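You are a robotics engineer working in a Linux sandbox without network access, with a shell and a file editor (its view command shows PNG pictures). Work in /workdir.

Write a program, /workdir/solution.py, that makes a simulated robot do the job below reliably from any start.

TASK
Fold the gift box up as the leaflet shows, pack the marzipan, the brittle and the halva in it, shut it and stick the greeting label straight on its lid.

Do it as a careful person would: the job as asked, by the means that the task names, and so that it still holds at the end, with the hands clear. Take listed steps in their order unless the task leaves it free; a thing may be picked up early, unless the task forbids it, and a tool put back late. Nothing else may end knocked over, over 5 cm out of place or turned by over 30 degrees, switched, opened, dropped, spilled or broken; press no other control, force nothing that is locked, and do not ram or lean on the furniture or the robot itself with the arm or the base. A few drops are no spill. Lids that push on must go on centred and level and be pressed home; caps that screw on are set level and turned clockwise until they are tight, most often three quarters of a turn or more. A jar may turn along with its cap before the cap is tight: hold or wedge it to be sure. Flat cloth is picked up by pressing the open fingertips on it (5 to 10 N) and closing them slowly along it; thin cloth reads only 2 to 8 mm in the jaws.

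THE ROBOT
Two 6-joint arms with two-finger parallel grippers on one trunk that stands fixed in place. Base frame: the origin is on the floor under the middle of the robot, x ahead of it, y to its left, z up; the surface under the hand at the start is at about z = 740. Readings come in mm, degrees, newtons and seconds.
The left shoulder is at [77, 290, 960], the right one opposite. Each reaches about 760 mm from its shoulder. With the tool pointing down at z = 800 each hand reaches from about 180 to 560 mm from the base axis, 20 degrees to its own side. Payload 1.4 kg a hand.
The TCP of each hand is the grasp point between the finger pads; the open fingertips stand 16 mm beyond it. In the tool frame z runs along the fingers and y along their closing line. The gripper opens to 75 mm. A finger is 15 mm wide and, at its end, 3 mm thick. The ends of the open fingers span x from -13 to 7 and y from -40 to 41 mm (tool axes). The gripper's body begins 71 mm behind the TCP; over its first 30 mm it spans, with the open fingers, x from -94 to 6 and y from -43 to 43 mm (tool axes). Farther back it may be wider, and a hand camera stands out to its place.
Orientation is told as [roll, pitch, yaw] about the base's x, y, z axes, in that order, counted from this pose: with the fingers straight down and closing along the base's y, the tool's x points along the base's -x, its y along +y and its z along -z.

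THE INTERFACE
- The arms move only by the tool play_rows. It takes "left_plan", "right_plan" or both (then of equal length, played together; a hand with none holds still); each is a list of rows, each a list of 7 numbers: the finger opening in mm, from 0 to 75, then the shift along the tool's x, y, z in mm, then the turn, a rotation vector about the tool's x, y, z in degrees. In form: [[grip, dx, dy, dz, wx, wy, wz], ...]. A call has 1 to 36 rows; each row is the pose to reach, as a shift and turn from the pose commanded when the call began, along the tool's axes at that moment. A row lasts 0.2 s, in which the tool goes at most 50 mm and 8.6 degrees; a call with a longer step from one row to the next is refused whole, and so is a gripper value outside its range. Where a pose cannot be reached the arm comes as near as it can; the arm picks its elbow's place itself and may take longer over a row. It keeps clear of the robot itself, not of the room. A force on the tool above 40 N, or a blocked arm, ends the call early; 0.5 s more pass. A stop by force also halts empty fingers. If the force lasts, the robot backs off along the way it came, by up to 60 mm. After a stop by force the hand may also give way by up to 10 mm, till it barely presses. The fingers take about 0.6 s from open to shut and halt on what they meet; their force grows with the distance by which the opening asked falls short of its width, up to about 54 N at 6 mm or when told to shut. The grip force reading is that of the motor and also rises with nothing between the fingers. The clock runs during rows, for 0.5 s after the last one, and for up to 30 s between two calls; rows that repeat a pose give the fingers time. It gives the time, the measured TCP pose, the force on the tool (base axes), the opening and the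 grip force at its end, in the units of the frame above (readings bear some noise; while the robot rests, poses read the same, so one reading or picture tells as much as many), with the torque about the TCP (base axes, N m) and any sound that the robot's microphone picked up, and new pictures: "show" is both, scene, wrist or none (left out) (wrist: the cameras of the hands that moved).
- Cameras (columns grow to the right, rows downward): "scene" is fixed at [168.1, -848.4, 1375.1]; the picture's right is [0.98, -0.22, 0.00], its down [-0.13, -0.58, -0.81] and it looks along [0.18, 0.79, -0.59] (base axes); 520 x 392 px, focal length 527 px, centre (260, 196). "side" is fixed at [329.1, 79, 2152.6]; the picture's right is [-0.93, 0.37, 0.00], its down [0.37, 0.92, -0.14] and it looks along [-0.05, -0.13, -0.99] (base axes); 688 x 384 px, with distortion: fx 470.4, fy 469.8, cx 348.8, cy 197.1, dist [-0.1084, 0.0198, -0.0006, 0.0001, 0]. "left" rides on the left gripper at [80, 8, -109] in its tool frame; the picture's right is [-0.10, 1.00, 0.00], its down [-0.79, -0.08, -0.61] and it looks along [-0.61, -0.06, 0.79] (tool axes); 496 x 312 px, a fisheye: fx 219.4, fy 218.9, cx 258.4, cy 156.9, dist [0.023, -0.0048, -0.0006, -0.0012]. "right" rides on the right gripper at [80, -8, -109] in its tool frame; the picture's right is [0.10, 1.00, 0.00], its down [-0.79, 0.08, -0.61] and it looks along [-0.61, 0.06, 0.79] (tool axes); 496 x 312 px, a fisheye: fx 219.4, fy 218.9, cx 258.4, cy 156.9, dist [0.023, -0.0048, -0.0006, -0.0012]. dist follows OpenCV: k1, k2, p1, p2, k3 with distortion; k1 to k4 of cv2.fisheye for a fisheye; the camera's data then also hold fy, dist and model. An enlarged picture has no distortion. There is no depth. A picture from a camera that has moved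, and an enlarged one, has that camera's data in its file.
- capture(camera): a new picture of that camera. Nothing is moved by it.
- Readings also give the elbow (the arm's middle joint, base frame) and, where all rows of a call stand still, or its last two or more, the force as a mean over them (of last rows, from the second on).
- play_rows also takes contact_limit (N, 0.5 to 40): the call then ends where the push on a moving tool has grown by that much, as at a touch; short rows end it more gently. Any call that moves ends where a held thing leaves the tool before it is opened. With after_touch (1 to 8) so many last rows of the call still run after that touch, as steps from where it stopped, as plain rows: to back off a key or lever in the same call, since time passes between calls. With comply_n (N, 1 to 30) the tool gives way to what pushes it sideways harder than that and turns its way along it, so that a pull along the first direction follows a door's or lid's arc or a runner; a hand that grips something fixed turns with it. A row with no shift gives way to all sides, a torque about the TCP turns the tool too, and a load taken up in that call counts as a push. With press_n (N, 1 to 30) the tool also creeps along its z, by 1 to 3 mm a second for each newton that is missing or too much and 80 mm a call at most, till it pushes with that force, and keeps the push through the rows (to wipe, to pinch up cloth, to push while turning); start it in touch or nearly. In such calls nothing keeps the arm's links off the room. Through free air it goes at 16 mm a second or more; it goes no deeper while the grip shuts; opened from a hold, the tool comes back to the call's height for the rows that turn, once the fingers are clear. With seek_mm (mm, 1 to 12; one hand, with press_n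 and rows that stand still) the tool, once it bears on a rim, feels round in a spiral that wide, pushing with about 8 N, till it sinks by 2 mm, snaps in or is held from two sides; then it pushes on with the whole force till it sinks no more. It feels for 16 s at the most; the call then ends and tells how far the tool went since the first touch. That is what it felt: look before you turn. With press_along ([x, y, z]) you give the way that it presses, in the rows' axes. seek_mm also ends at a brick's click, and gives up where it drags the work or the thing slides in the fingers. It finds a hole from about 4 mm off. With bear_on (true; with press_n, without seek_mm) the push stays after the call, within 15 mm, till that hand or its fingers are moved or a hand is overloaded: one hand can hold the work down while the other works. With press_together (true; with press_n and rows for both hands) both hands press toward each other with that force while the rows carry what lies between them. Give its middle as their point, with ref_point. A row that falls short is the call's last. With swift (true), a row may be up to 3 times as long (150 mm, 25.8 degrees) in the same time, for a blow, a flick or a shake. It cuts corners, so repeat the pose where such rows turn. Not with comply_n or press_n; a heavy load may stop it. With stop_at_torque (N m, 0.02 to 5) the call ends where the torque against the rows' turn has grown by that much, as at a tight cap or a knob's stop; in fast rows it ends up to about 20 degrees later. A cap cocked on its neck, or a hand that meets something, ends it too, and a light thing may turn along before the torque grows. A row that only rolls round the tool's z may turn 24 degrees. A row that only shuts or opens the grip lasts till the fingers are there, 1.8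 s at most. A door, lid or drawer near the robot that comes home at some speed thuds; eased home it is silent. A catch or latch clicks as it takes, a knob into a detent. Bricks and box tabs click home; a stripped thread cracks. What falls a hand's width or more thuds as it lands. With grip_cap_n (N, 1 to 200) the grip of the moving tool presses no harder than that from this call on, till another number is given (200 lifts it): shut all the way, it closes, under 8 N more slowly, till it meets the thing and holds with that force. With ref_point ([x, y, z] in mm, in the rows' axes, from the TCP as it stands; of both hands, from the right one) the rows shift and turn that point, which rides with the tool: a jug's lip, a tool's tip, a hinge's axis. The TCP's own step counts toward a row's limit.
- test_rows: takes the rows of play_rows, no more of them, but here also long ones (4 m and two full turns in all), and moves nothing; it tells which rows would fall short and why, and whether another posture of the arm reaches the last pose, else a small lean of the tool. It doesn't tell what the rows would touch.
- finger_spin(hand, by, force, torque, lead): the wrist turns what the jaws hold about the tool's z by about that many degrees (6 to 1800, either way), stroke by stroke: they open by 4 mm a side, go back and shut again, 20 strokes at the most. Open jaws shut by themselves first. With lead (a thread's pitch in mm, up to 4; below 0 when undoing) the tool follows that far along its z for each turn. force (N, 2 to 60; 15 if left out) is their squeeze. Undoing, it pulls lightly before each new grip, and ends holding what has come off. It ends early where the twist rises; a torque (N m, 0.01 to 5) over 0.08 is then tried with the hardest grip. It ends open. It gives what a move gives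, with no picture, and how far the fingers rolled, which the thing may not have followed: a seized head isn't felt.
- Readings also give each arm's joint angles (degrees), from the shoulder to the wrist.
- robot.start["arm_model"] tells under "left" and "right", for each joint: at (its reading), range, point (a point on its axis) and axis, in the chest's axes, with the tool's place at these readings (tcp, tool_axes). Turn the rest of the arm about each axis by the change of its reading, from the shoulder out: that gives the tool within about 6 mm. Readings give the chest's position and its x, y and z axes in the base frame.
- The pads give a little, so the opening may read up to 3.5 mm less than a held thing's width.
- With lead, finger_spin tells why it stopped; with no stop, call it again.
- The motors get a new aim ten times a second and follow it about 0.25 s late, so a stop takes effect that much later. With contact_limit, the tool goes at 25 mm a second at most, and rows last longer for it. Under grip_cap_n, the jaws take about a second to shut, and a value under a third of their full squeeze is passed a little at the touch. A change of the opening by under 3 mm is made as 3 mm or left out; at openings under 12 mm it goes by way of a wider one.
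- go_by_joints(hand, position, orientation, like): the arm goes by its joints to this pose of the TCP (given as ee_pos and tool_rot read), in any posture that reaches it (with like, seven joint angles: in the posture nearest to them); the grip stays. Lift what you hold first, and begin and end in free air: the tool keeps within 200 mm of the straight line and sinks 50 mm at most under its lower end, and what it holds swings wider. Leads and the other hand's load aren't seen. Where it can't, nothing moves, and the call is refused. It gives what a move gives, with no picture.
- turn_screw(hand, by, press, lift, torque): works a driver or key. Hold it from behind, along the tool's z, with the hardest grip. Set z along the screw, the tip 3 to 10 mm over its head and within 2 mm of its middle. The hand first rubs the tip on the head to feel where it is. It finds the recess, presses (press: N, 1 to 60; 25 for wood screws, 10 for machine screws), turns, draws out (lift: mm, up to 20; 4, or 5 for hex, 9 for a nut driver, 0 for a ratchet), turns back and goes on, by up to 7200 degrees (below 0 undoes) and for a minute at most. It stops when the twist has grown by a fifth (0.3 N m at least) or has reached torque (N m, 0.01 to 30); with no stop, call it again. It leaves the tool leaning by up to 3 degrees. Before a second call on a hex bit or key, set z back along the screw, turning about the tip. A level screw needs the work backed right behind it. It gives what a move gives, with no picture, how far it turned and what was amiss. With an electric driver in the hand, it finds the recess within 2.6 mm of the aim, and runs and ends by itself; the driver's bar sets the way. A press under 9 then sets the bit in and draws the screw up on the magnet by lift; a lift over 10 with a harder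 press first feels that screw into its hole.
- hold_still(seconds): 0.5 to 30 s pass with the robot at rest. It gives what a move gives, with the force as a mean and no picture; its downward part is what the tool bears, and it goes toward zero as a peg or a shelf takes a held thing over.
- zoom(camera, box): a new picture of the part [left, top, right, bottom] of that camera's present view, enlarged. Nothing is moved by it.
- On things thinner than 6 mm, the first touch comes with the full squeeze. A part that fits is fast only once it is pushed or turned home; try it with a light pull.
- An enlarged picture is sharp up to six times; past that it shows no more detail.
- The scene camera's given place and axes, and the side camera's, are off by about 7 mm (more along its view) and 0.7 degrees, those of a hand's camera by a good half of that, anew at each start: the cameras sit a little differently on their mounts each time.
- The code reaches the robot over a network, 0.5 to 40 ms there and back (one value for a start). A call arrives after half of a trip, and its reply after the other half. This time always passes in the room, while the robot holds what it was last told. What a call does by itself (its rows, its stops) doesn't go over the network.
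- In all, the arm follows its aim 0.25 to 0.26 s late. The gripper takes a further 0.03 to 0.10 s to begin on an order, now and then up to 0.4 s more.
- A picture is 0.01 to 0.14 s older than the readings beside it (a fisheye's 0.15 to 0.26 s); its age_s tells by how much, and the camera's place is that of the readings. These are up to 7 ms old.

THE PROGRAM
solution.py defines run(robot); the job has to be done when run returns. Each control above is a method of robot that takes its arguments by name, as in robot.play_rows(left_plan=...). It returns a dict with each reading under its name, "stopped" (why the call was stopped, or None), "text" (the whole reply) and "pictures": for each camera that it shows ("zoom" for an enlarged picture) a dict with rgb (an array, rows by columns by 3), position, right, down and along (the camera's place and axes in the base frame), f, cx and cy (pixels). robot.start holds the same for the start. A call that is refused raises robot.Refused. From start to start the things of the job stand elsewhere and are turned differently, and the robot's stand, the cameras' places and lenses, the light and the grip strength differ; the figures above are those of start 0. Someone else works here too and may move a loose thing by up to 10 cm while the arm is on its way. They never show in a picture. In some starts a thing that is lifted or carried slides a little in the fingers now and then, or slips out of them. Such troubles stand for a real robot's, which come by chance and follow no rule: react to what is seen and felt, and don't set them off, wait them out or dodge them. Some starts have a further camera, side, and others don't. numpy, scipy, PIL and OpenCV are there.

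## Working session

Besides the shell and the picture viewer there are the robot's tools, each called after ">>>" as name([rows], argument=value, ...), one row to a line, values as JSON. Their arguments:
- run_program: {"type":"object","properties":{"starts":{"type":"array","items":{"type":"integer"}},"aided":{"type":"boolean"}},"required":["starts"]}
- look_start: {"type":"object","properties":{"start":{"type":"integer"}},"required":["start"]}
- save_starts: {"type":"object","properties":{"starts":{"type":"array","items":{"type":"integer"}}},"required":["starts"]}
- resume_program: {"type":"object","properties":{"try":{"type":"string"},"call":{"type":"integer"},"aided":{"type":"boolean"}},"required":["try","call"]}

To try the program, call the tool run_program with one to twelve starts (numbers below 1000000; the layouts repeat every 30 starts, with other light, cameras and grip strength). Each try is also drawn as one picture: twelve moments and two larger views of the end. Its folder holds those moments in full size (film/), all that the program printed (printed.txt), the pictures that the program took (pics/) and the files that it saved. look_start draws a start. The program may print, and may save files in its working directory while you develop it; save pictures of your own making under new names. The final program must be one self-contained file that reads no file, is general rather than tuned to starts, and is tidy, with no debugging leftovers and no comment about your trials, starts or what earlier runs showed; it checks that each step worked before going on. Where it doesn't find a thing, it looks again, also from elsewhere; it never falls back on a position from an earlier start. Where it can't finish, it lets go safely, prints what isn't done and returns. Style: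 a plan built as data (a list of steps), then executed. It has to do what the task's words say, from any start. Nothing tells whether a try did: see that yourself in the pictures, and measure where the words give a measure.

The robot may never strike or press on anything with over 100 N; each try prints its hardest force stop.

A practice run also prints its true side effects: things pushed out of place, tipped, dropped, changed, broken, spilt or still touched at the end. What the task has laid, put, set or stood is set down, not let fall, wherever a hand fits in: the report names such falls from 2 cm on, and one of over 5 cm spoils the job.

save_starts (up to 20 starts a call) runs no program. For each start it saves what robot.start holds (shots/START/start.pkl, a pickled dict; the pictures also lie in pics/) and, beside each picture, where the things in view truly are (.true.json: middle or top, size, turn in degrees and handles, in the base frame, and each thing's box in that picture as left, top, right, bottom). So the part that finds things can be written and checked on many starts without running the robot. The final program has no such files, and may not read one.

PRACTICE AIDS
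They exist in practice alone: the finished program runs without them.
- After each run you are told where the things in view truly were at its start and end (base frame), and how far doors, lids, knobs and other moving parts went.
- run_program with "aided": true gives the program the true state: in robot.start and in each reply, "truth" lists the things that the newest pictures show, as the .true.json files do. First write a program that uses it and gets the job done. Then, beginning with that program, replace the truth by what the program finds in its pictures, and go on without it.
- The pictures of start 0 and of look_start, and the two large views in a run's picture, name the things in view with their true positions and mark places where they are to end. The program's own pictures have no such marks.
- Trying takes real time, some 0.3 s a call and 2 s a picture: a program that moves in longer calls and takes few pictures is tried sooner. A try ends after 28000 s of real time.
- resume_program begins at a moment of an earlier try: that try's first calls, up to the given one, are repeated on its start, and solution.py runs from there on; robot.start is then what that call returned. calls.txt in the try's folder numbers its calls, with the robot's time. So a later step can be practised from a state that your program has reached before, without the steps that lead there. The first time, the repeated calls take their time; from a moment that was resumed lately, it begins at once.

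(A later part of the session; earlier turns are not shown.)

>>> run_program(starts=[1,3,4,5,9,12], aided=true)

```text
start 1: the program ran to its end; ended at 936 s after 407 calls; force stops 0; side effects: none; picture: runs/174_start1/film.png
truly, at the start (base frame, mm): gift box middle [379.0, -35.0, 741.0], turned -93.0 degrees; marzipan middle [504.0, 319.0, 757.0], turned -117.0 degrees; gift box inside top [383.0, -35.0, 743.0], turned -93.0 degrees; brittle middle [580.0, 286.0, 756.0], turned -113.0 degrees; halva middle [655.0, 254.0, 757.0], turned -109.0 degrees; greeting label middle [468.0, -422.0, 815.0], turned -89.0 degrees; gift box right front ear middle [281.0, -152.0, 741.0], turned to -0.0 degrees (shut 90.0, open 0.0); gift box front wall middle [286.0, -30.0, 741.0], turned to 0.0 degrees (shut 90.0, open 0.0); gift box right outer wall middle [372.0, -164.0, 741.0], turned to 0.0 degrees (shut 90.0, open 0.0); gift box right wall top middle [370.0, -199.0, 741.0], turned to 0.0 degrees (shut 90.0, open 0.0); gift box right inner wall middle [369.0, -233.0, 741.0], turned to 0.0 degrees (shut 90.0, open 0.0); gift box right back ear middle [464.0, -162.0, 741.0], turned to 0.0 degrees (shut 90.0, open 0.0); gift box back wall middle [472.0, -39.0, 741.0], turned to -0.0 degrees (shut 90.0, open 0.0); gift box left front ear middle [294.0, 92.0, 741.0], turned to -0.0 degrees (shut 90.0, open 0.0); gift box left outer wall middle [386.0, 95.0, 741.0], turned to 0.0 degrees (shut 90.0, open 0.0); gift box left wall top middle [387.0, 130.0, 741.0], turned to 0.0 degrees (shut 90.0, open 0.0)
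truly, at the end (base frame, mm): gift box middle [387.0, -25.0, 741.0], turned -87.0 degrees; marzipan middle [388.0, 34.0, 752.0], turned -180.0 degrees; gift box inside top [391.0, -25.0, 743.0], turned -87.0 degrees; brittle middle [389.0, -79.0, 751.0], turned -179.0 degrees; halva middle [387.0, -19.0, 752.0], turned -179.0 degrees; greeting label middle [391.0, -30.0, 804.0], turned -88.0 degrees; gift box left wall top middle [383.0, 70.0, 805.0], turned to 89.8 degrees (shut 90.0, open 0.0); gift box right wall top middle [391.0, -120.0, 805.0], turned to 88.5 degrees (shut 90.0, open 0.0); gift box right lid wing middle [391.0, -112.0, 779.0], turned to 89.1 degrees (shut 90.0, open 0.0); gift box left outer wall middle [382.0, 74.0, 773.0], turned to 89.6 degrees (shut 90.0, open 0.0); gift box right outer wall middle [391.0, -123.0, 773.0], turned to 89.6 degrees (shut 90.0, open 0.0); gift box left lid wing middle [383.0, 61.0, 779.0], turned to 92.8 degrees (shut 90.0, open 0.0); gift box right front ear middle [357.0, -121.0, 772.0], turned to 89.5 degrees (shut 90.0, open 0.0); gift box left front ear middle [348.0, 69.0, 772.0], turned to 89.5 degrees (shut 90.0, open 0.0); gift box right inner wall middle [391.0, -116.0, 774.0], turned to 90.8 degrees (shut 90.0, open 0.0); gift box left inner wall middle [383.0, 66.0, 774.0], turned to 89.6 degrees (shut 90.0, open 0.0)
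truly, parts that move: gift box right front ear turns from 90 (shut) to 0 (open) degrees: -0 at the start, -27.9 to 149.4 on the way, 89.5 at the end; gift box front wall turns from 90 (shut) to 0 (open) degrees: 0 at the start, 0 to 146.5 on the way, 89.3 at the end; gift box right outer wall turns from 90 (shut) to 0 (open) degrees: 0 at the start, 0 to 90.4 on the way, 89.6 at the end; gift box right wall top turns from 90 (shut) to 0 (open) degrees: 0 at the start, 0 to 90.7 on the way, 88.5 at the end; gift box right inner wall turns from 90 (shut) to 0 (open) degrees: 0 at the start, -1.2 to 110 on the way, 90.8 at the end; gift box right back ear turns from 90 (shut) to 0 (open) degrees: 0 at the start, -4.4 to 151.5 on the way, 89.6 at the end; gift box back wall turns from 90 (shut) to 0 (open) degrees: -0 at the start, -0 to 139 on the way, 91 at the end; gift box left front ear turns from 90 (shut) to 0 (open) degrees: -0 at the start, -27.9 to 142.7 on the way, 89.5 at the end
DONE 407 label 6,-5,62,-0,2 5,59,10,178,0 2,-54,10,179,0 2,6,10,179,0 []

start 3: the program ran to its end; ended at 1047 s after 494 calls; force stops 0; side effects: none; picture: runs/174_start3/film.png
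truly, at the start (base frame, mm): gift box middle [235.0, -115.0, 741.0], turned -93.0 degrees; marzipan middle [410.0, 258.0, 757.0], turned 89.0 degrees; gift box inside top [239.0, -115.0, 743.0], turned -93.0 degrees; brittle middle [328.0, 255.0, 756.0], turned 93.0 degrees; halva middle [246.0, 251.0, 757.0], turned 97.0 degrees; greeting label middle [377.0, -392.0, 815.0], turned -105.0 degrees; gift box back wall middle [328.0, -120.0, 741.0], turned to -0.0 degrees (shut 90.0, open 0.0); gift box left inner wall middle [246.0, 84.0, 741.0], turned to 0.0 degrees (shut 90.0, open 0.0); gift box left wall top middle [244.0, 50.0, 741.0], turned to 0.0 degrees (shut 90.0, open 0.0); gift box right back ear middle [320.0, -242.0, 741.0], turned to 0.0 degrees (shut 90.0, open 0.0); gift box left back ear middle [333.0, 2.0, 741.0], turned to 0.0 degrees (shut 90.0, open 0.0); gift box lid middle [419.0, -125.0, 741.0], turned to -0.0 degrees (shut 90.0, open 0.0); gift box left outer wall middle [242.0, 15.0, 741.0], turned to 0.0 degrees (shut 90.0, open 0.0); gift box right outer wall middle [228.0, -245.0, 741.0], turned to 0.0 degrees (shut 90.0, open 0.0); gift box right lid wing middle [414.0, -235.0, 741.0], turned to 0.0 degrees (shut 90.0, open 0.0); sweets board middle [328.0, 255.0, 744.0], turned 93.0 degrees
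truly, at the end (base frame, mm): gift box middle [354.0, -21.0, 741.0], turned -83.0 degrees; marzipan middle [351.0, 40.0, 752.0], turned -175.0 degrees; gift box inside top [358.0, -21.0, 743.0], turned -83.0 degrees; brittle middle [359.0, -72.0, 751.0], turned -173.0 degrees; halva middle [350.0, -11.0, 752.0], turned -173.0 degrees; greeting label middle [346.0, -63.0, 858.0], turned -63.0 degrees; gift box right lid wing middle [361.0, -108.0, 820.0], turned to 90.2 degrees (shut 90.0, open 0.0); gift box left lid wing middle [341.0, 66.0, 820.0], turned to 88.2 degrees (shut 90.0, open 0.0); gift box right wall top middle [365.0, -116.0, 805.0], turned to 84.6 degrees (shut 90.0, open 0.0); gift box left wall top middle [343.0, 73.0, 805.0], turned to 88.5 degrees (shut 90.0, open 0.0); gift box right outer wall middle [366.0, -119.0, 773.0], turned to 89.6 degrees (shut 90.0, open 0.0); gift box right inner wall middle [365.0, -112.0, 774.0], turned to 94.7 degrees (shut 90.0, open 0.0); gift box right front ear middle [332.0, -120.0, 771.0], turned to 89.5 degrees (shut 90.0, open 0.0); gift box left outer wall middle [343.0, 77.0, 773.0], turned to 89.6 degrees (shut 90.0, open 0.0); gift box left inner wall middle [344.0, 70.0, 774.0], turned to 90.9 degrees (shut 90.0, open 0.0); gift box left front ear middle [310.0, 69.0, 771.0], turned to 89.5 degrees (shut 90.0, open 0.0)
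truly, parts that move: gift box back wall turns from 90 (shut) to 0 (open) degrees: -0 at the start, -0 to 137.6 on the way, 89.5 at the end; gift box left inner wall turns from 90 (shut) to 0 (open) degrees: 0 at the start, -0.9 to 101.2 on the way, 90.9 at the end; gift box left wall top turns from 90 (shut) to 0 (open) degrees: 0 at the start, 0 to 98.9 on the way, 88.5 at the end; gift box right back ear turns from 90 (shut) to 0 (open) degrees: 0 at the start, -0.6 to 148.8 on the way, 89.6 at the end; gift box left back ear turns from 90 (shut) to 0 (open) degrees: 0 at the start, -1.7 to 147.8 on the way, 89.6 at the end; gift box lid turns from 90 (shut) to 0 (open) degrees: -0 at the start, -2.7 to 88.5 on the way, 54 at the end; gift box left outer wall turns from 90 (shut) to 0 (open) degrees: 0 at the start, 0 to 90.4 on the way, 89.6 at the end; gift box right outer wall turns from 90 (shut) to 0 (open) degrees: 0 at the start, -0.1 to 90.4 on the way, 89.6 at the end
GIVEUP 50recover 491 it has been tried 3 times ['42shut_lid@387', '45stick_label@418', '47take_label@448', '49take_label@476']

start 4: the program ran to its end; ended at 1050 s after 465 calls; force stops 0; side effects: none; picture: runs/174_start4/film.png
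truly, at the start (base frame, mm): gift box middle [397.0, -82.0, 741.0], turned -120.0 degrees; marzipan middle [347.0, 191.0, 757.0], turned -75.0 degrees; gift box inside top [401.0, -84.0, 743.0], turned -120.0 degrees; brittle middle [425.0, 217.0, 756.0], turned -71.0 degrees; halva middle [503.0, 244.0, 757.0], turned -67.0 degrees; greeting label middle [511.0, -388.0, 815.0], turned -97.0 degrees; sweets board middle [425.0, 217.0, 744.0], turned -71.0 degrees; gift box left front ear middle [380.0, 70.0, 741.0], turned to -0.0 degrees (shut 90.0, open 0.0); gift box left inner wall middle [498.0, 90.0, 741.0], turned to 0.0 degrees (shut 90.0, open 0.0); gift box left wall top middle [480.0, 60.0, 741.0], turned to 0.0 degrees (shut 90.0, open 0.0); gift box left outer wall middle [463.0, 30.0, 741.0], turned to 0.0 degrees (shut 90.0, open 0.0); gift box front wall middle [317.0, -35.0, 741.0], turned to 0.0 degrees (shut 90.0, open 0.0); gift box right inner wall middle [297.0, -254.0, 741.0], turned to 0.0 degrees (shut 90.0, open 0.0); gift box left back ear middle [538.0, -23.0, 741.0], turned to 0.0 degrees (shut 90.0, open 0.0); gift box right wall top middle [314.0, -224.0, 741.0], turned to 0.0 degrees (shut 90.0, open 0.0); label feeder middle [551.0, -392.0, 777.0], turned -97.0 degrees
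truly, at the end (base frame, mm): gift box middle [368.0, -46.0, 741.0], turned -86.0 degrees; marzipan middle [368.0, 14.0, 752.0], turned 4.0 degrees; gift box inside top [372.0, -46.0, 743.0], turned -86.0 degrees; brittle middle [373.0, -98.0, 751.0], turned 3.0 degrees; halva middle [371.0, -38.0, 752.0], turned 2.0 degrees; greeting label middle [371.0, -50.0, 804.0], turned -87.0 degrees; gift box left wall top middle [361.0, 49.0, 805.0], turned to 78.2 degrees (shut 90.0, open 0.0); gift box right wall top middle [375.0, -141.0, 805.0], turned to 86.8 degrees (shut 90.0, open 0.0); gift box left lid wing middle [362.0, 39.0, 779.0], turned to 94.3 degrees (shut 90.0, open 0.0); gift box left outer wall middle [360.0, 52.0, 773.0], turned to 89.7 degrees (shut 90.0, open 0.0); gift box left front ear middle [326.0, 46.0, 772.0], turned to 89.6 degrees (shut 90.0, open 0.0); gift box left inner wall middle [361.0, 45.0, 775.0], turned to 101.0 degrees (shut 90.0, open 0.0); gift box right lid wing middle [374.0, -131.0, 779.0], turned to 93.1 degrees (shut 90.0, open 0.0); gift box right outer wall middle [375.0, -144.0, 773.0], turned to 89.6 degrees (shut 90.0, open 0.0); gift box right front ear middle [340.0, -143.0, 772.0], turned to 89.5 degrees (shut 90.0, open 0.0); gift box right inner wall middle [374.0, -137.0, 774.0], turned to 92.6 degrees (shut 90.0, open 0.0)
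truly, parts that move: gift box left front ear turns from 90 (shut) to 0 (open) degrees: -0 at the start, -40 to 145.3 on the way, 89.6 at the end; gift box left inner wall turns from 90 (shut) to 0 (open) degrees: 0 at the start, 0 to 134.9 on the way, 101 at the end; gift box left wall top turns from 90 (shut) to 0 (open) degrees: 0 at the start, -0.9 to 80.1 on the way, 78.2 at the end; gift box left outer wall turns from 90 (shut) to 0 (open) degrees: 0 at the start, 0 to 90.4 on the way, 89.7 at the end; gift box front wall turns from 90 (shut) to 0 (open) degrees: 0 at the start, 0 to 149.8 on the way, 89.3 at the end; gift box right inner wall turns from 90 (shut) to 0 (open) degrees: 0 at the start, -0.7 to 109.8 on the way, 92.6 at the end; gift box left back ear turns from 90 (shut) to 0 (open) degrees: 0 at the start, -2.1 to 151.1 on the way, 89.6 at the end; gift box right wall top turns from 90 (shut) to 0 (open) degrees: 0 at the start, 0 to 90.4 on the way, 86.8 at the end
DONE 465 label 5,-4,62,-1,2 6,60,10,-0,0 3,-52,10,-1,0 5,8,10,-2,0 ['7lift_front@92', '24lift_side@266']

start 5: the program ran to its end; ended at 777 s after 374 calls; force stops 4, the hardest at 40 N; side effects: none; picture: runs/174_start5/film.png
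truly, at the start (base frame, mm): gift box middle [242.0, -21.0, 741.0], turned -92.0 degrees; marzipan middle [218.0, 426.0, 757.0], turned -143.0 degrees; gift box inside top [246.0, -21.0, 743.0], turned -92.0 degrees; brittle middle [271.0, 364.0, 756.0], turned -139.0 degrees; halva middle [324.0, 302.0, 757.0], turned -135.0 degrees; greeting label middle [380.0, -342.0, 815.0], turned -79.0 degrees; gift box back wall middle [336.0, -24.0, 741.0], turned to -0.0 degrees (shut 90.0, open 0.0); gift box right outer wall middle [239.0, -151.0, 741.0], turned to 0.0 degrees (shut 90.0, open 0.0); gift box front wall middle [150.0, -18.0, 741.0], turned to 0.0 degrees (shut 90.0, open 0.0); gift box right back ear middle [330.0, -146.0, 741.0], turned to 0.0 degrees (shut 90.0, open 0.0); gift box left outer wall middle [246.0, 109.0, 741.0], turned to 0.0 degrees (shut 90.0, open 0.0); gift box right wall top middle [238.0, -186.0, 741.0], turned to 0.0 degrees (shut 90.0, open 0.0); gift box left back ear middle [338.0, 99.0, 741.0], turned to 0.0 degrees (shut 90.0, open 0.0); gift box right front ear middle [147.0, -141.0, 741.0], turned to -0.0 degrees (shut 90.0, open 0.0); sweets board middle [271.0, 364.0, 744.0], turned -139.0 degrees; gift box lid middle [427.0, -27.0, 741.0], turned to -0.0 degrees (shut 90.0, open 0.0)
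truly, at the end (base frame, mm): gift box middle [360.0, -39.0, 741.0], turned -85.0 degrees; marzipan middle [315.0, 158.0, 749.0], turned -175.0 degrees; gift box inside top [364.0, -39.0, 743.0], turned -85.0 degrees; brittle middle [280.0, 375.0, 756.0], turned -133.0 degrees; halva middle [340.0, 319.0, 757.0], turned -129.0 degrees; greeting label middle [380.0, -342.0, 815.0], turned -79.0 degrees; gift box left lid wing middle [410.0, 76.0, 865.0], turned to -1.0 degrees (shut 90.0, open 0.0); gift box right lid wing middle [431.0, -143.0, 865.0], turned to -0.9 degrees (shut 90.0, open 0.0); gift box left wall top middle [351.0, 56.0, 805.0], turned to 89.1 degrees (shut 90.0, open 0.0); gift box right wall top middle [369.0, -134.0, 805.0], turned to 79.3 degrees (shut 90.0, open 0.0); gift box left outer wall middle [351.0, 59.0, 773.0], turned to 89.6 degrees (shut 90.0, open 0.0); gift box right outer wall middle [369.0, -137.0, 773.0], turned to 89.7 degrees (shut 90.0, open 0.0); gift box left inner wall middle [351.0, 52.0, 774.0], turned to 90.3 degrees (shut 90.0, open 0.0); gift box right inner wall middle [368.0, -130.0, 775.0], turned to 99.9 degrees (shut 90.0, open 0.0); gift box tuck flap middle [419.0, -34.0, 952.0], turned to -0.0 degrees (shut 90.0, open 0.0); gift box left back ear middle [385.0, 59.0, 772.0], turned to 89.5 degrees (shut 90.0, open 0.0)
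truly, parts that move: gift box back wall turns from 90 (shut) to 0 (open) degrees: -0 at the start, -0 to 136.9 on the way, 90.2 at the end; gift box right outer wall turns from 90 (shut) to 0 (open) degrees: 0 at the start, 0 to 90.4 on the way, 89.7 at the end; gift box front wall turns from 90 (shut) to 0 (open) degrees: 0 at the start, 0 to 147 on the way, 90.4 at the end; gift box right back ear turns from 90 (shut) to 0 (open) degrees: 0 at the start, 0 to 142.4 on the way, 89.6 at the end; gift box left outer wall turns from 90 (shut) to 0 (open) degrees: 0 at the start, -0.3 to 90.4 on the way, 89.6 at the end; gift box right wall top turns from 90 (shut) to 0 (open) degrees: 0 at the start, 0 to 81.6 on the way, 79.3 at the end; gift box left back ear turns from 90 (shut) to 0 (open) degrees: 0 at the start, -3.8 to 148 on the way, 89.5 at the end; gift box right front ear turns from 90 (shut) to 0 (open) degrees: -0 at the start, -29.2 to 148.7 on the way, 89.6 at the end
GIVEUP 40recover 371 it has been tried 3 times ['18roll_side@206', '31pick@303', '35pick@332', '39pick@361']

start 9: the program ran to its end; ended at 498 s after 217 calls; force stops 0; side effects: eid box is still touched; picture: runs/174_start9/film.png
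truly, at the start (base frame, mm): gift box middle [295.0, -152.0, 741.0], turned -67.0 degrees; marzipan middle [382.0, 201.0, 757.0], turned 37.0 degrees; gift box inside top [299.0, -150.0, 743.0], turned -67.0 degrees; brittle middle [328.0, 263.0, 756.0], turned 41.0 degrees; halva middle [275.0, 325.0, 757.0], turned 45.0 degrees; greeting label middle [431.0, -374.0, 815.0], turned -119.0 degrees; gift box back wall middle [381.0, -116.0, 741.0], turned to -0.0 degrees (shut 90.0, open 0.0); gift box right back ear middle [427.0, -229.0, 741.0], turned to 0.0 degrees (shut 90.0, open 0.0); gift box right outer wall middle [345.0, -271.0, 741.0], turned to 0.0 degrees (shut 90.0, open 0.0); gift box lid middle [465.0, -80.0, 741.0], turned to -0.0 degrees (shut 90.0, open 0.0); gift box right wall top middle [359.0, -304.0, 741.0], turned to 0.0 degrees (shut 90.0, open 0.0); gift box front wall middle [210.0, -187.0, 741.0], turned to 0.0 degrees (shut 90.0, open 0.0); gift box right lid wing middle [509.0, -182.0, 741.0], turned to 0.0 degrees (shut 90.0, open 0.0); gift box left back ear middle [333.0, -3.0, 741.0], turned to 0.0 degrees (shut 90.0, open 0.0); gift box right front ear middle [258.0, -300.0, 741.0], turned to -0.0 degrees (shut 90.0, open 0.0); gift box left inner wall middle [218.0, 32.0, 741.0], turned to 0.0 degrees (shut 90.0, open 0.0)
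truly, at the end (base frame, mm): gift box middle [417.0, -108.0, 741.0], turned -99.0 degrees; marzipan middle [383.0, 204.0, 757.0], turned 38.0 degrees; gift box inside top [421.0, -109.0, 743.0], turned -99.0 degrees; brittle middle [329.0, 265.0, 756.0], turned 42.0 degrees; halva middle [274.0, 326.0, 757.0], turned 46.0 degrees; greeting label middle [431.0, -375.0, 815.0], turned -119.0 degrees; gift box right front ear middle [365.0, -197.0, 774.0], turned to 87.4 degrees (shut 90.0, open 0.0); gift box right back ear middle [447.0, -210.0, 779.0], turned to 87.9 degrees (shut 90.0, open 0.0); gift box right outer wall middle [397.0, -237.0, 742.0], turned to 0.1 degrees (shut 90.0, open 0.0); gift box back wall middle [488.0, -119.0, 771.0], turned to 71.0 degrees (shut 90.0, open 0.0); gift box front wall middle [353.0, -98.0, 773.0], turned to 84.3 degrees (shut 90.0, open 0.0); gift box right wall top middle [391.0, -271.0, 742.0], turned to 0.9 degrees (shut 90.0, open 0.0); gift box right inner wall middle [386.0, -305.0, 743.0], turned to 0.7 degrees (shut 90.0, open 0.0); gift box lid middle [519.0, -124.0, 857.0], turned to -1.3 degrees (shut 90.0, open 0.0); gift box right lid wing middle [502.0, -233.0, 858.0], turned to 0.3 degrees (shut 90.0, open 0.0); gift box left front ear middle [395.0, -8.0, 774.0], turned to 88.1 degrees (shut 90.0, open 0.0)
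truly, parts that move: gift box back wall turns from 90 (shut) to 0 (open) degrees: -0 at the start, -0 to 138.2 on the way, 71 at the end; gift box right back ear turns from 90 (shut) to 0 (open) degrees: 0 at the start, -0.1 to 149 on the way, 87.9 at the end; gift box right outer wall turns from 90 (shut) to 0 (open) degrees: 0 at the start, -1.4 to 0.6 on the way, 0.1 at the end; gift box lid turns from 90 (shut) to 0 (open) degrees: -0 at the start, -1.6 to -0 on the way, -1.3 at the end; gift box right wall top turns from 90 (shut) to 0 (open) degrees: 0 at the start, 0 to 1.2 on the way, 0.9 at the end; gift box front wall turns from 90 (shut) to 0 (open) degrees: 0 at the start, 0 to 150.7 on the way, 84.3 at the end; gift box right lid wing turns from 90 (shut) to 0 (open) degrees: 0 at the start, 0 to 0.4 on the way, 0.3 at the end; gift box left back ear turns from 90 (shut) to 0 (open) degrees: 0 at the start, -3.7 to 59.5 on the way, 13.3 at the end
GIVEUP 18crease_ear 214 it has been tried 3 times ['7lift_front@90']

start 12: the program ran to its end; ended at 1025 s after 477 calls; force stops 0; side effects: none; picture: runs/174_start12/film.png
truly, at the start (base frame, mm): gift box middle [462.0, -98.0, 741.0], turned -119.0 degrees; marzipan middle [439.0, 326.0, 757.0], turned -134.0 degrees; gift box inside top [466.0, -100.0, 743.0], turned -119.0 degrees; brittle middle [501.0, 274.0, 756.0], turned -130.0 degrees; halva middle [564.0, 221.0, 757.0], turned -126.0 degrees; greeting label middle [551.0, -481.0, 815.0], turned -109.0 degrees; gift box right front ear middle [323.0, -160.0, 741.0], turned to -0.0 degrees (shut 90.0, open 0.0); gift box front wall middle [381.0, -53.0, 741.0], turned to 0.0 degrees (shut 90.0, open 0.0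); gift box right outer wall middle [399.0, -212.0, 741.0], turned to 0.0 degrees (shut 90.0, open 0.0); gift box right wall top middle [382.0, -242.0, 741.0], turned to 0.0 degrees (shut 90.0, open 0.0); gift box right inner wall middle [365.0, -272.0, 741.0], turned to 0.0 degrees (shut 90.0, open 0.0); gift box right back ear middle [483.0, -250.0, 741.0], turned to 0.0 degrees (shut 90.0, open 0.0); gift box left front ear middle [442.0, 53.0, 741.0], turned to -0.0 degrees (shut 90.0, open 0.0); gift box back wall middle [544.0, -144.0, 741.0], turned to -0.0 degrees (shut 90.0, open 0.0); gift box left outer wall middle [526.0, 15.0, 741.0], turned to 0.0 degrees (shut 90.0, open 0.0); gift box left wall top middle [543.0, 45.0, 741.0], turned to 0.0 degrees (shut 90.0, open 0.0)
truly, at the end (base frame, mm): gift box middle [314.0, -34.0, 741.0], turned -81.0 degrees; marzipan middle [310.0, 28.0, 752.0], turned -173.0 degrees; gift box inside top [318.0, -33.0, 743.0], turned -81.0 degrees; brittle middle [326.0, -84.0, 751.0], turned -170.0 degrees; halva middle [316.0, -23.0, 752.0], turned -173.0 degrees; greeting label middle [551.0, -481.0, 815.0], turned -109.0 degrees; gift box left lid wing middle [319.0, 58.0, 855.0], turned to 83.5 degrees (shut 90.0, open 0.0); gift box right lid wing middle [347.0, -116.0, 855.0], turned to 91.8 degrees (shut 90.0, open 0.0); gift box right wall top middle [329.0, -128.0, 805.0], turned to 88.6 degrees (shut 90.0, open 0.0); gift box left wall top middle [299.0, 60.0, 804.0], turned to 93.0 degrees (shut 90.0, open 0.0); gift box tuck flap middle [309.0, -35.0, 917.0], turned to 73.0 degrees (shut 90.0, open 0.0); gift box right outer wall middle [330.0, -131.0, 773.0], turned to 89.6 degrees (shut 90.0, open 0.0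); gift box left outer wall middle [298.0, 63.0, 773.0], turned to 89.6 degrees (shut 90.0, open 0.0); gift box right front ear middle [296.0, -133.0, 772.0], turned to 89.5 degrees (shut 90.0, open 0.0); gift box right inner wall middle [329.0, -124.0, 774.0], turned to 90.7 degrees (shut 90.0, open 0.0); gift box left inner wall middle [300.0, 56.0, 773.0], turned to 86.4 degrees (shut 90.0, open 0.0)
truly, parts that move: gift box right front ear turns from 90 (shut) to 0 (open) degrees: -0 at the start, -43.2 to 148.8 on the way, 89.5 at the end; gift box front wall turns from 90 (shut) to 0 (open) degrees: 0 at the start, -0.1 to 150.6 on the way, 90.4 at the end; gift box right outer wall turns from 90 (shut) to 0 (open) degrees: 0 at the start, 0 to 90.4 on the way, 89.6 at the end; gift box right wall top turns from 90 (shut) to 0 (open) degrees: 0 at the start, 0 to 91 on the way, 88.6 at the end; gift box right inner wall turns from 90 (shut) to 0 (open) degrees: 0 at the start, 0 to 109.4 on the way, 90.7 at the end; gift box right back ear turns from 90 (shut) to 0 (open) degrees: 0 at the start, -4.8 to 150.3 on the way, 89.5 at the end; gift box left front ear turns from 90 (shut) to 0 (open) degrees: -0 at the start, -43.8 to 144.8 on the way, 89.5 at the end; gift box back wall turns from 90 (shut) to 0 (open) degrees: -0 at the start, -0 to 139.1 on the way, 90.7 at the end
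GIVEUP 50recover 474 it has been tried 3 times ['34pick@342', '45shut_lid@426', '47shut_lid@447', '49shut_lid@465']
```

```bash
cd /workdir && cat dev/lid.py dev/label.py && cat dev/lg.sh && C=190 dev/lg.sh 174 3 40 | grep -v "^   hold\|^to \|HEARD" | head -40
```

```text
WING_KEYS=[(0,45,0,0),(45,48,-6,0),(95,48,-26,0),(144,42,-46,0)]
class Lid(Pack):
    def tuck_grip(s,h,out=50,depth=38,**ang):
        """The tool's pose (box frame) with the tuck flap between the pads, the tips this deep below its edge."""
        return frames({**s.ang,**ang})['tuck']@at([300.6-depth,S[h]*out,0],Ry(90)@hand(h,15,0,90))
    def leave_tuck(s,h):
        if h in s.holding:
            s.holding.remove(h); s.follow({h:[(s.tuck_grip(h),44)]*3+[(s.tuck_grip(h,160,25),44)]},mm=20,kw=dict(grip_cap_n=200))
    def hold_tuck(s,h):
        """Takes the upright lid by its tuck flap."""
        s.leave_tuck(OTHER[h]); s.travel(OTHER[h],s.home_pose(OTHER[h]),0); s.travel(h,s.frame[h]@s.tuck_grip(h,150,25),44); s.look(h,scan=dict(lid=(-3,25)))
        s.follow({h:[(s.tuck_grip(h),44),(s.tuck_grip(h),0)]},mm=15,hold=2,kw=dict(grip_cap_n=30)); s.gripping('the tuck flap',h)
        s.ang['lid']=0; s.follow({h:[(s.tuck_grip(h),0,[0,0,-3])]}); s.holding.add(h)
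    def crease_wing(s,h):
        """Swings a wing of the lid far in, so that it stays square to the lid."""
        wing='wing'+LR[h]; spots=[(XL+78,S[h]*(YWING+r)) for r in (29,33,37,40)]; way=s.stroke(h,wing,[(s.ang[wing]-20,45,0,0)]+WING_KEYS[1:],spots)
        s.travel(h,s.frame[h]@at((30,S[h]*190,140),hand(h,45,-8)),0); s.look(h,must=False)
        s.follow({OTHER[h]:[(s.tuck_grip(OTHER[h]),0,[0,S[h]*2,-6])],h:[(at((82,S[h]*170,143),hand(h,45,0)),0)]+way}); s.wait(7)
        leave=s.stroke(h,wing,[WING_KEYS[3],WING_KEYS[2],(62,*WING_KEYS[2][1:])],spots[3])
        s.follow({OTHER[h]:[(s.tuck_grip(OTHER[h]),0,[0,0,-3])],h:[w[:2] for w in leave]+[(back_off(leave[-1][0],70),0)]},mm=18)
        s.ang[wing]=85; s.look(h,scan={wing:(0,110)},must=False)
    def pin_box(s,h):
        """Presses the box on the table by the top of a side wall, clear of the lid."""
        T=at([-44,S[h]*96.5,65.5],hand(h,22,-15)); s.travel(h,s.frame[h]@up(back_off(T,40),10),0); s.look(h)
        s.follow({h:[(up(T,10),0),(T,0),(T,0,[0,0,-10])]},mm=8,hold=1); s.holding.add(h)
    def fold_tuck(s,h):
        """Turns the tuck flap well past square, with the lid leaning back to leave the hand room."""
        def grip(lid,tuck): return s.tuck_grip(h,lid=lid,tuck=tuck),0,[.014*tuck,0,0]
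        s.follow({h:[grip(-.27*a,a) for a in range(0,121,12)]},hold=1); s.wait(4)
        s.follow({h:[grip(*k)[:2] for k in ((-18,100),(0,80),(18,64),(3,64))]}); s.ang.update(lid=0,tuck=64); s.holding.remove(h)
        s.follow({h:[(s.tuck_grip(h),30)]*3+[(s.tuck_grip(h,60,-40),30)]},mm=20,kw=dict(grip_cap_n=200)); s.wait(.5)
    def shut_lid(s,h):
        """Pinches the tuck flap toward the lid, swings the lid down till the flap is inside the front wall, and presses it home."""
        def pinch(lid,tuck,r,pitch,spare=0):
            F=frames(dict(back=90,lid=lid,tuck=tuck)); front=tf(F['tuck'],[XT+r,S[h]*32,-HALF_T]); R=hand(h,0,pitch,90)
            gap=(tf(inv(F['lid']),front)[2]+HALF_T)/abs(R[:,1]@F['lid'][:3,2])+spare
            return at(front,R,[1,np.sign(-R[0,1])*gap/2,15]),gap,1.5*(tuck>50)*R[:,2]
        def press(lid,pitch,gap,force=0):
            R=hand(h,0,pitch,90)
            return at(tf(frames(dict(back=90,lid=lid))['lid'],[XT-40,S[h]*32,-HALF_T]),R,[1,np.sign(R[0,1])*gap/2,15]),gap,[0,0,-force]
        first=pinch(0,s.ang['tuck']-20,40,-10,28); s.travel(h,s.frame[h]@planar(0,S[h]*40,0,8)@first[0],first[1]); s.look(h,must=False,scan=dict(lid=(-12,18))); lid=s.ang['lid']
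        s.follow({h:[first]+[pinch(*k) for k in ((lid,70,40,-8,30),(lid,95,40,-4,30),(lid+2,114,42,0,30),(lid+4,116,43,0),(20,118,45,0))]},mm=8,hold=1); s.wait(1)
        s.follow({h:[pinch(*k) for k in ((32,118,45,-6),(46,118,45,-17),(58,118,44,-28),(66,118,42,-33),(73,117,38,-35))]},mm=8,hold=1); s.let_go(OTHER[h])
        s.follow({h:[press(74,-28,38,2),press(74,-14,48,2),press(75,0,62,2),press(90,0,62,2),press(90,0,62,9)]},mm=6,hold=3); s.wait(6)
        s.follow({h:[press(90,0,62),(up(press(90,0,62)[0],60),62)]},mm=10)
        s.ang.update(lid=90,tuck=90,wingL=90,wingR=90); s.survey(lid=(0,92)); s.expect(s.ang['lid']>84,'the lid is not shut')
LID_TOP=64.6; LID_MIDDLE=1.8; PINCHED=11; DROOP=5
class Label(Lid):
    def label_grip(s):
        """How the right hand can both take the label and lay it: the tool's pose at the pinched spot, with the label straight ahead."""
        def cost(G):
            take=s.label@planar(PINCHED-42.5,0,0)@T_(Ry(45),[0,0,0])@G; lay=s.B@T_(Ry(34),[-30,0,70])@G
            return sum(s.posture('right',T)[1] for T in (take,back_off(take,50),lay,up(lay,60)))
        options=[(side,lean,at([0,0,0],Ry(-90)@hand('right',lean,0,side))) for side in (90,-90) for lean in range(-20,41,10)]
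        return min(options,key=lambda o:10*cost(o[2])+abs(o[1])*.1+(o[0]<0))[2]
    def spot_label(s):
        """Looks for the label with the right hand's camera. Returns how far it is from where it was last seen."""
        v=s.view('right'); old=s.label; T,share,shown=fit_block(v,'label',old,(12,12,5,.01,.01,10))
        if share*shown<.6:
            T,share=find_label(v)
            if share<.5: return np.inf
        print('   label',f'{share:.2f} {shown:.2f}',ints(T[:3,3]-old[:3,3]))
        s.label=T; return np.linalg.norm(T[:2,3]-old[:2,3])+abs(yaw_of(inv(old)@T))
    def take_label(s):
        """Pinches the end of the label that stands over the feeder's edge, and peels it off."""
        h='right'; gap=36; s.let_go('left'); s.park('left')
        def pinch(x=0,z=0): return s.label@T_(Ry(45),[PINCHED-41+x,0,z])@s.pinch
        for _ in range(4):
            s.pinch=s.label_grip(); s.travel(h,back_off(pinch(0,15),70),gap); off=s.spot_label()
            if off==np.inf: s.label=s.hunt('label')['label']
            if off>40: continue
            s.reach(h,back_off(pinch(),35))
            if s.spot_label()<10 and s.reach(h,pinch(),s.trimmed(h,pinch())): break
        else: raise Trouble('the hand does not get to the label')
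        s.check_pinch(); s.shut(h,25); s.wait(1)
        s.move(mm=8,hold=2,**{h:[pinch(-6,8),pinch(-25,25),pinch(-45,75)]})
    def stick_label(s):
        """Holds the label over the lid till the left hand's camera sees it straight, lays it down from its far end and pins it."""
        h='right'; free=85-PINCHED; end=np.array([LID_MIDDLE+42.5,0,LID_TOP])
        def held(tilt,slope,rise=0):
            si,co=sincos(slope); return T_(Ry(tilt),end+[-free*co*(1-((tilt-slope)/170)**2),0,rise+free*si])@s.pinch
        tilt=next((a for a in (28,33,38) if s.in_reach(h,s.frame[h]@held(a,0))),44); F=s.frame[h]; slope=tilt+DROOP; print('   tilt',tilt)
        s.travel(h,F@held(tilt,slope,45),0,[np.array([(0,0,90.)])])
        s.travel('left',s.frame['left']@back_off(at([20,5,95],hand('left',32,0,90)),65),0)
        for _ in range(5):
            s.move(mm=10,hold=2,**{h:[F@held(tilt,slope,z) for z in (20,12)]}); s.look('left')
            L,share,shown=fit_block(s.view('left'),'label',s.frame['left']@at(end+[0,0,12],Ry(slope),[42.5,0,0]),(8,8,6,4,6,5),(22,14,8,4,3))
            L=inv(s.frame['left'])@L; tip=tf(L,[42.5,0,0]); turn=np.degrees(np.arctan2(-L[0,1],L[1,1]))
            print(f'   {share:.2f} {shown:.2f}',tip-end,logR(L[:3,:3]),s.label_truth())
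            s.expect(share*shown>.45,'the label is not in the jaws')
            if np.linalg.norm((tip-end-[0,0,12])*[1,1,.5])<2.2 and abs(turn)<1: break
            F=F@interp(np.eye(4),planar(*end[:2],0,end[2]+12)@inv(planar(*tip[:2],turn,tip[2])),.85)
        s.move(mm=5,hold=2,**{h:[F@held(tilt,a) for a in np.linspace(slope,10,5)]})
        P=at([18,8,LID_TOP],hand('left',35,0,90)); s.follow({'left':[(up(P,25),0),(P,0),(P,0,[0,0,-7])]},hold=3); s.holding={'left'}
        T=held(tilt,10); s.move(hold=4,kw=dict(grip_cap_n=200),**{h:(F@T,12)})
        s.move(mm=5,**{h:(F@planar(-28,0,0)@T,12)}); s.move(mm=20,**{h:[(F@planar(x,y,0,z)@T,12) for x,y,z in ((-40,-25,45),(-25,-140,80))]})
        s.travel(h,s.home_pose(h),OPEN)
    def smooth_label(s):
        """Presses the label on all along its length."""
        way=[]; s.holding=set()
        for x in np.linspace(36,-36,6):
            P=at([LID_MIDDLE+x,0,LID_TOP],hand('left',20,0,90)); way+=[(up(P,14),0),(P,0),(P,0,[0,0,-8]),(P,0,[0,0,-8]),(P,0),(up(P,14),0),(up(P,14),0)]
        s.follow({'left':[(up(inv(s.frame['left'])@s.arm['left'].goal,14),0)]*2+way+[(up(P,60),0)]}); s.survey(); s.labelled=True
#!/bin/sh
# lg.sh RUN START [from step]
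awk -v f="${3:-0}" 'BEGIN{p=(f==0)} /^[0-9]+ [a-z_]+ /{if($1>=f-1)p=1} p' /workdir/runs/$1_start$2/log.txt | sed -E 's/ [A-Z]{3,6}=-?[0-9]+//g; s/ [a-zA-Z]+=(8[6-9]|9[0-3])\b//g' | cut -c1-${C:-190}
39 crease_wing left @ 367 369,-18,7,0 topR=85
40 pin_box left @ 370 369,-19,7,0
41 fold_tuck right @ 375 409,-16,7,0 tuck=53
  look#56 r 218 0.47 d-39,-9,-2 tuck=68(53) lid=-6(4)
  look#57 lr 696 0.52 d-1,-9,-4(-4) outerL=97(90)
shut the lid: the box is not to be made out
  look#58 lr 662 0.49 d-1,-11,-2(-4)
looking again: the box is not to be made out
  look#59 lr 652 0.55 d-2,-8,-4(-4)
looking again: the box is not to be made out
  look#60 lr 585 0.58 d-3,-10,-3(-4)
looking again: the box is not to be made out
43 recover @ 402 411,-12,6,0 innerR=95 topR=85
   label 1.00 1.00 -6,-1,6
   reach -3,-0,-6
   label 0.98 0.88 0,1,-1
   reach 1,-2,1
   pinch 0.93 0.85 -29,0,3 [  6.  -1. 166. -26. 113. -76.]
44 take_label @ 413 411,-12,6,0 lid=56
   tilt 28
  look#61 l 130 0.36 d-2,-32,-3(5)(69)
stick the label on the lid: the box is not to be made out
  look#62 lr 569 0.47 d1,-10,-3(6)
looking again: the box is not to be made out
  look#63 lr 581 0.44 d2,-11,-2(6)(54)
looking again: the box is not to be made out
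  look#64 lr 544 0.45 d2,-9,-3
looking again: the box is not to be made out
46 recover @ 435 354,-21,7,0 innerR=95 topR=85
   found label=0.00
   found label=0.00
   found label=0.00
   found label=0.01
   found label=0.02
stick the label on the lid: the label is not to be found
  look#65 lr 591 0.40 d3,-10,-3(6)
looking again: the box is not to be made out
  look#66 lr 572 0.44 d3,-12,-3(6)(54)
looking again: the box is not to be made out
  look#67 lr 539 0.47 d1,-9,-3
```

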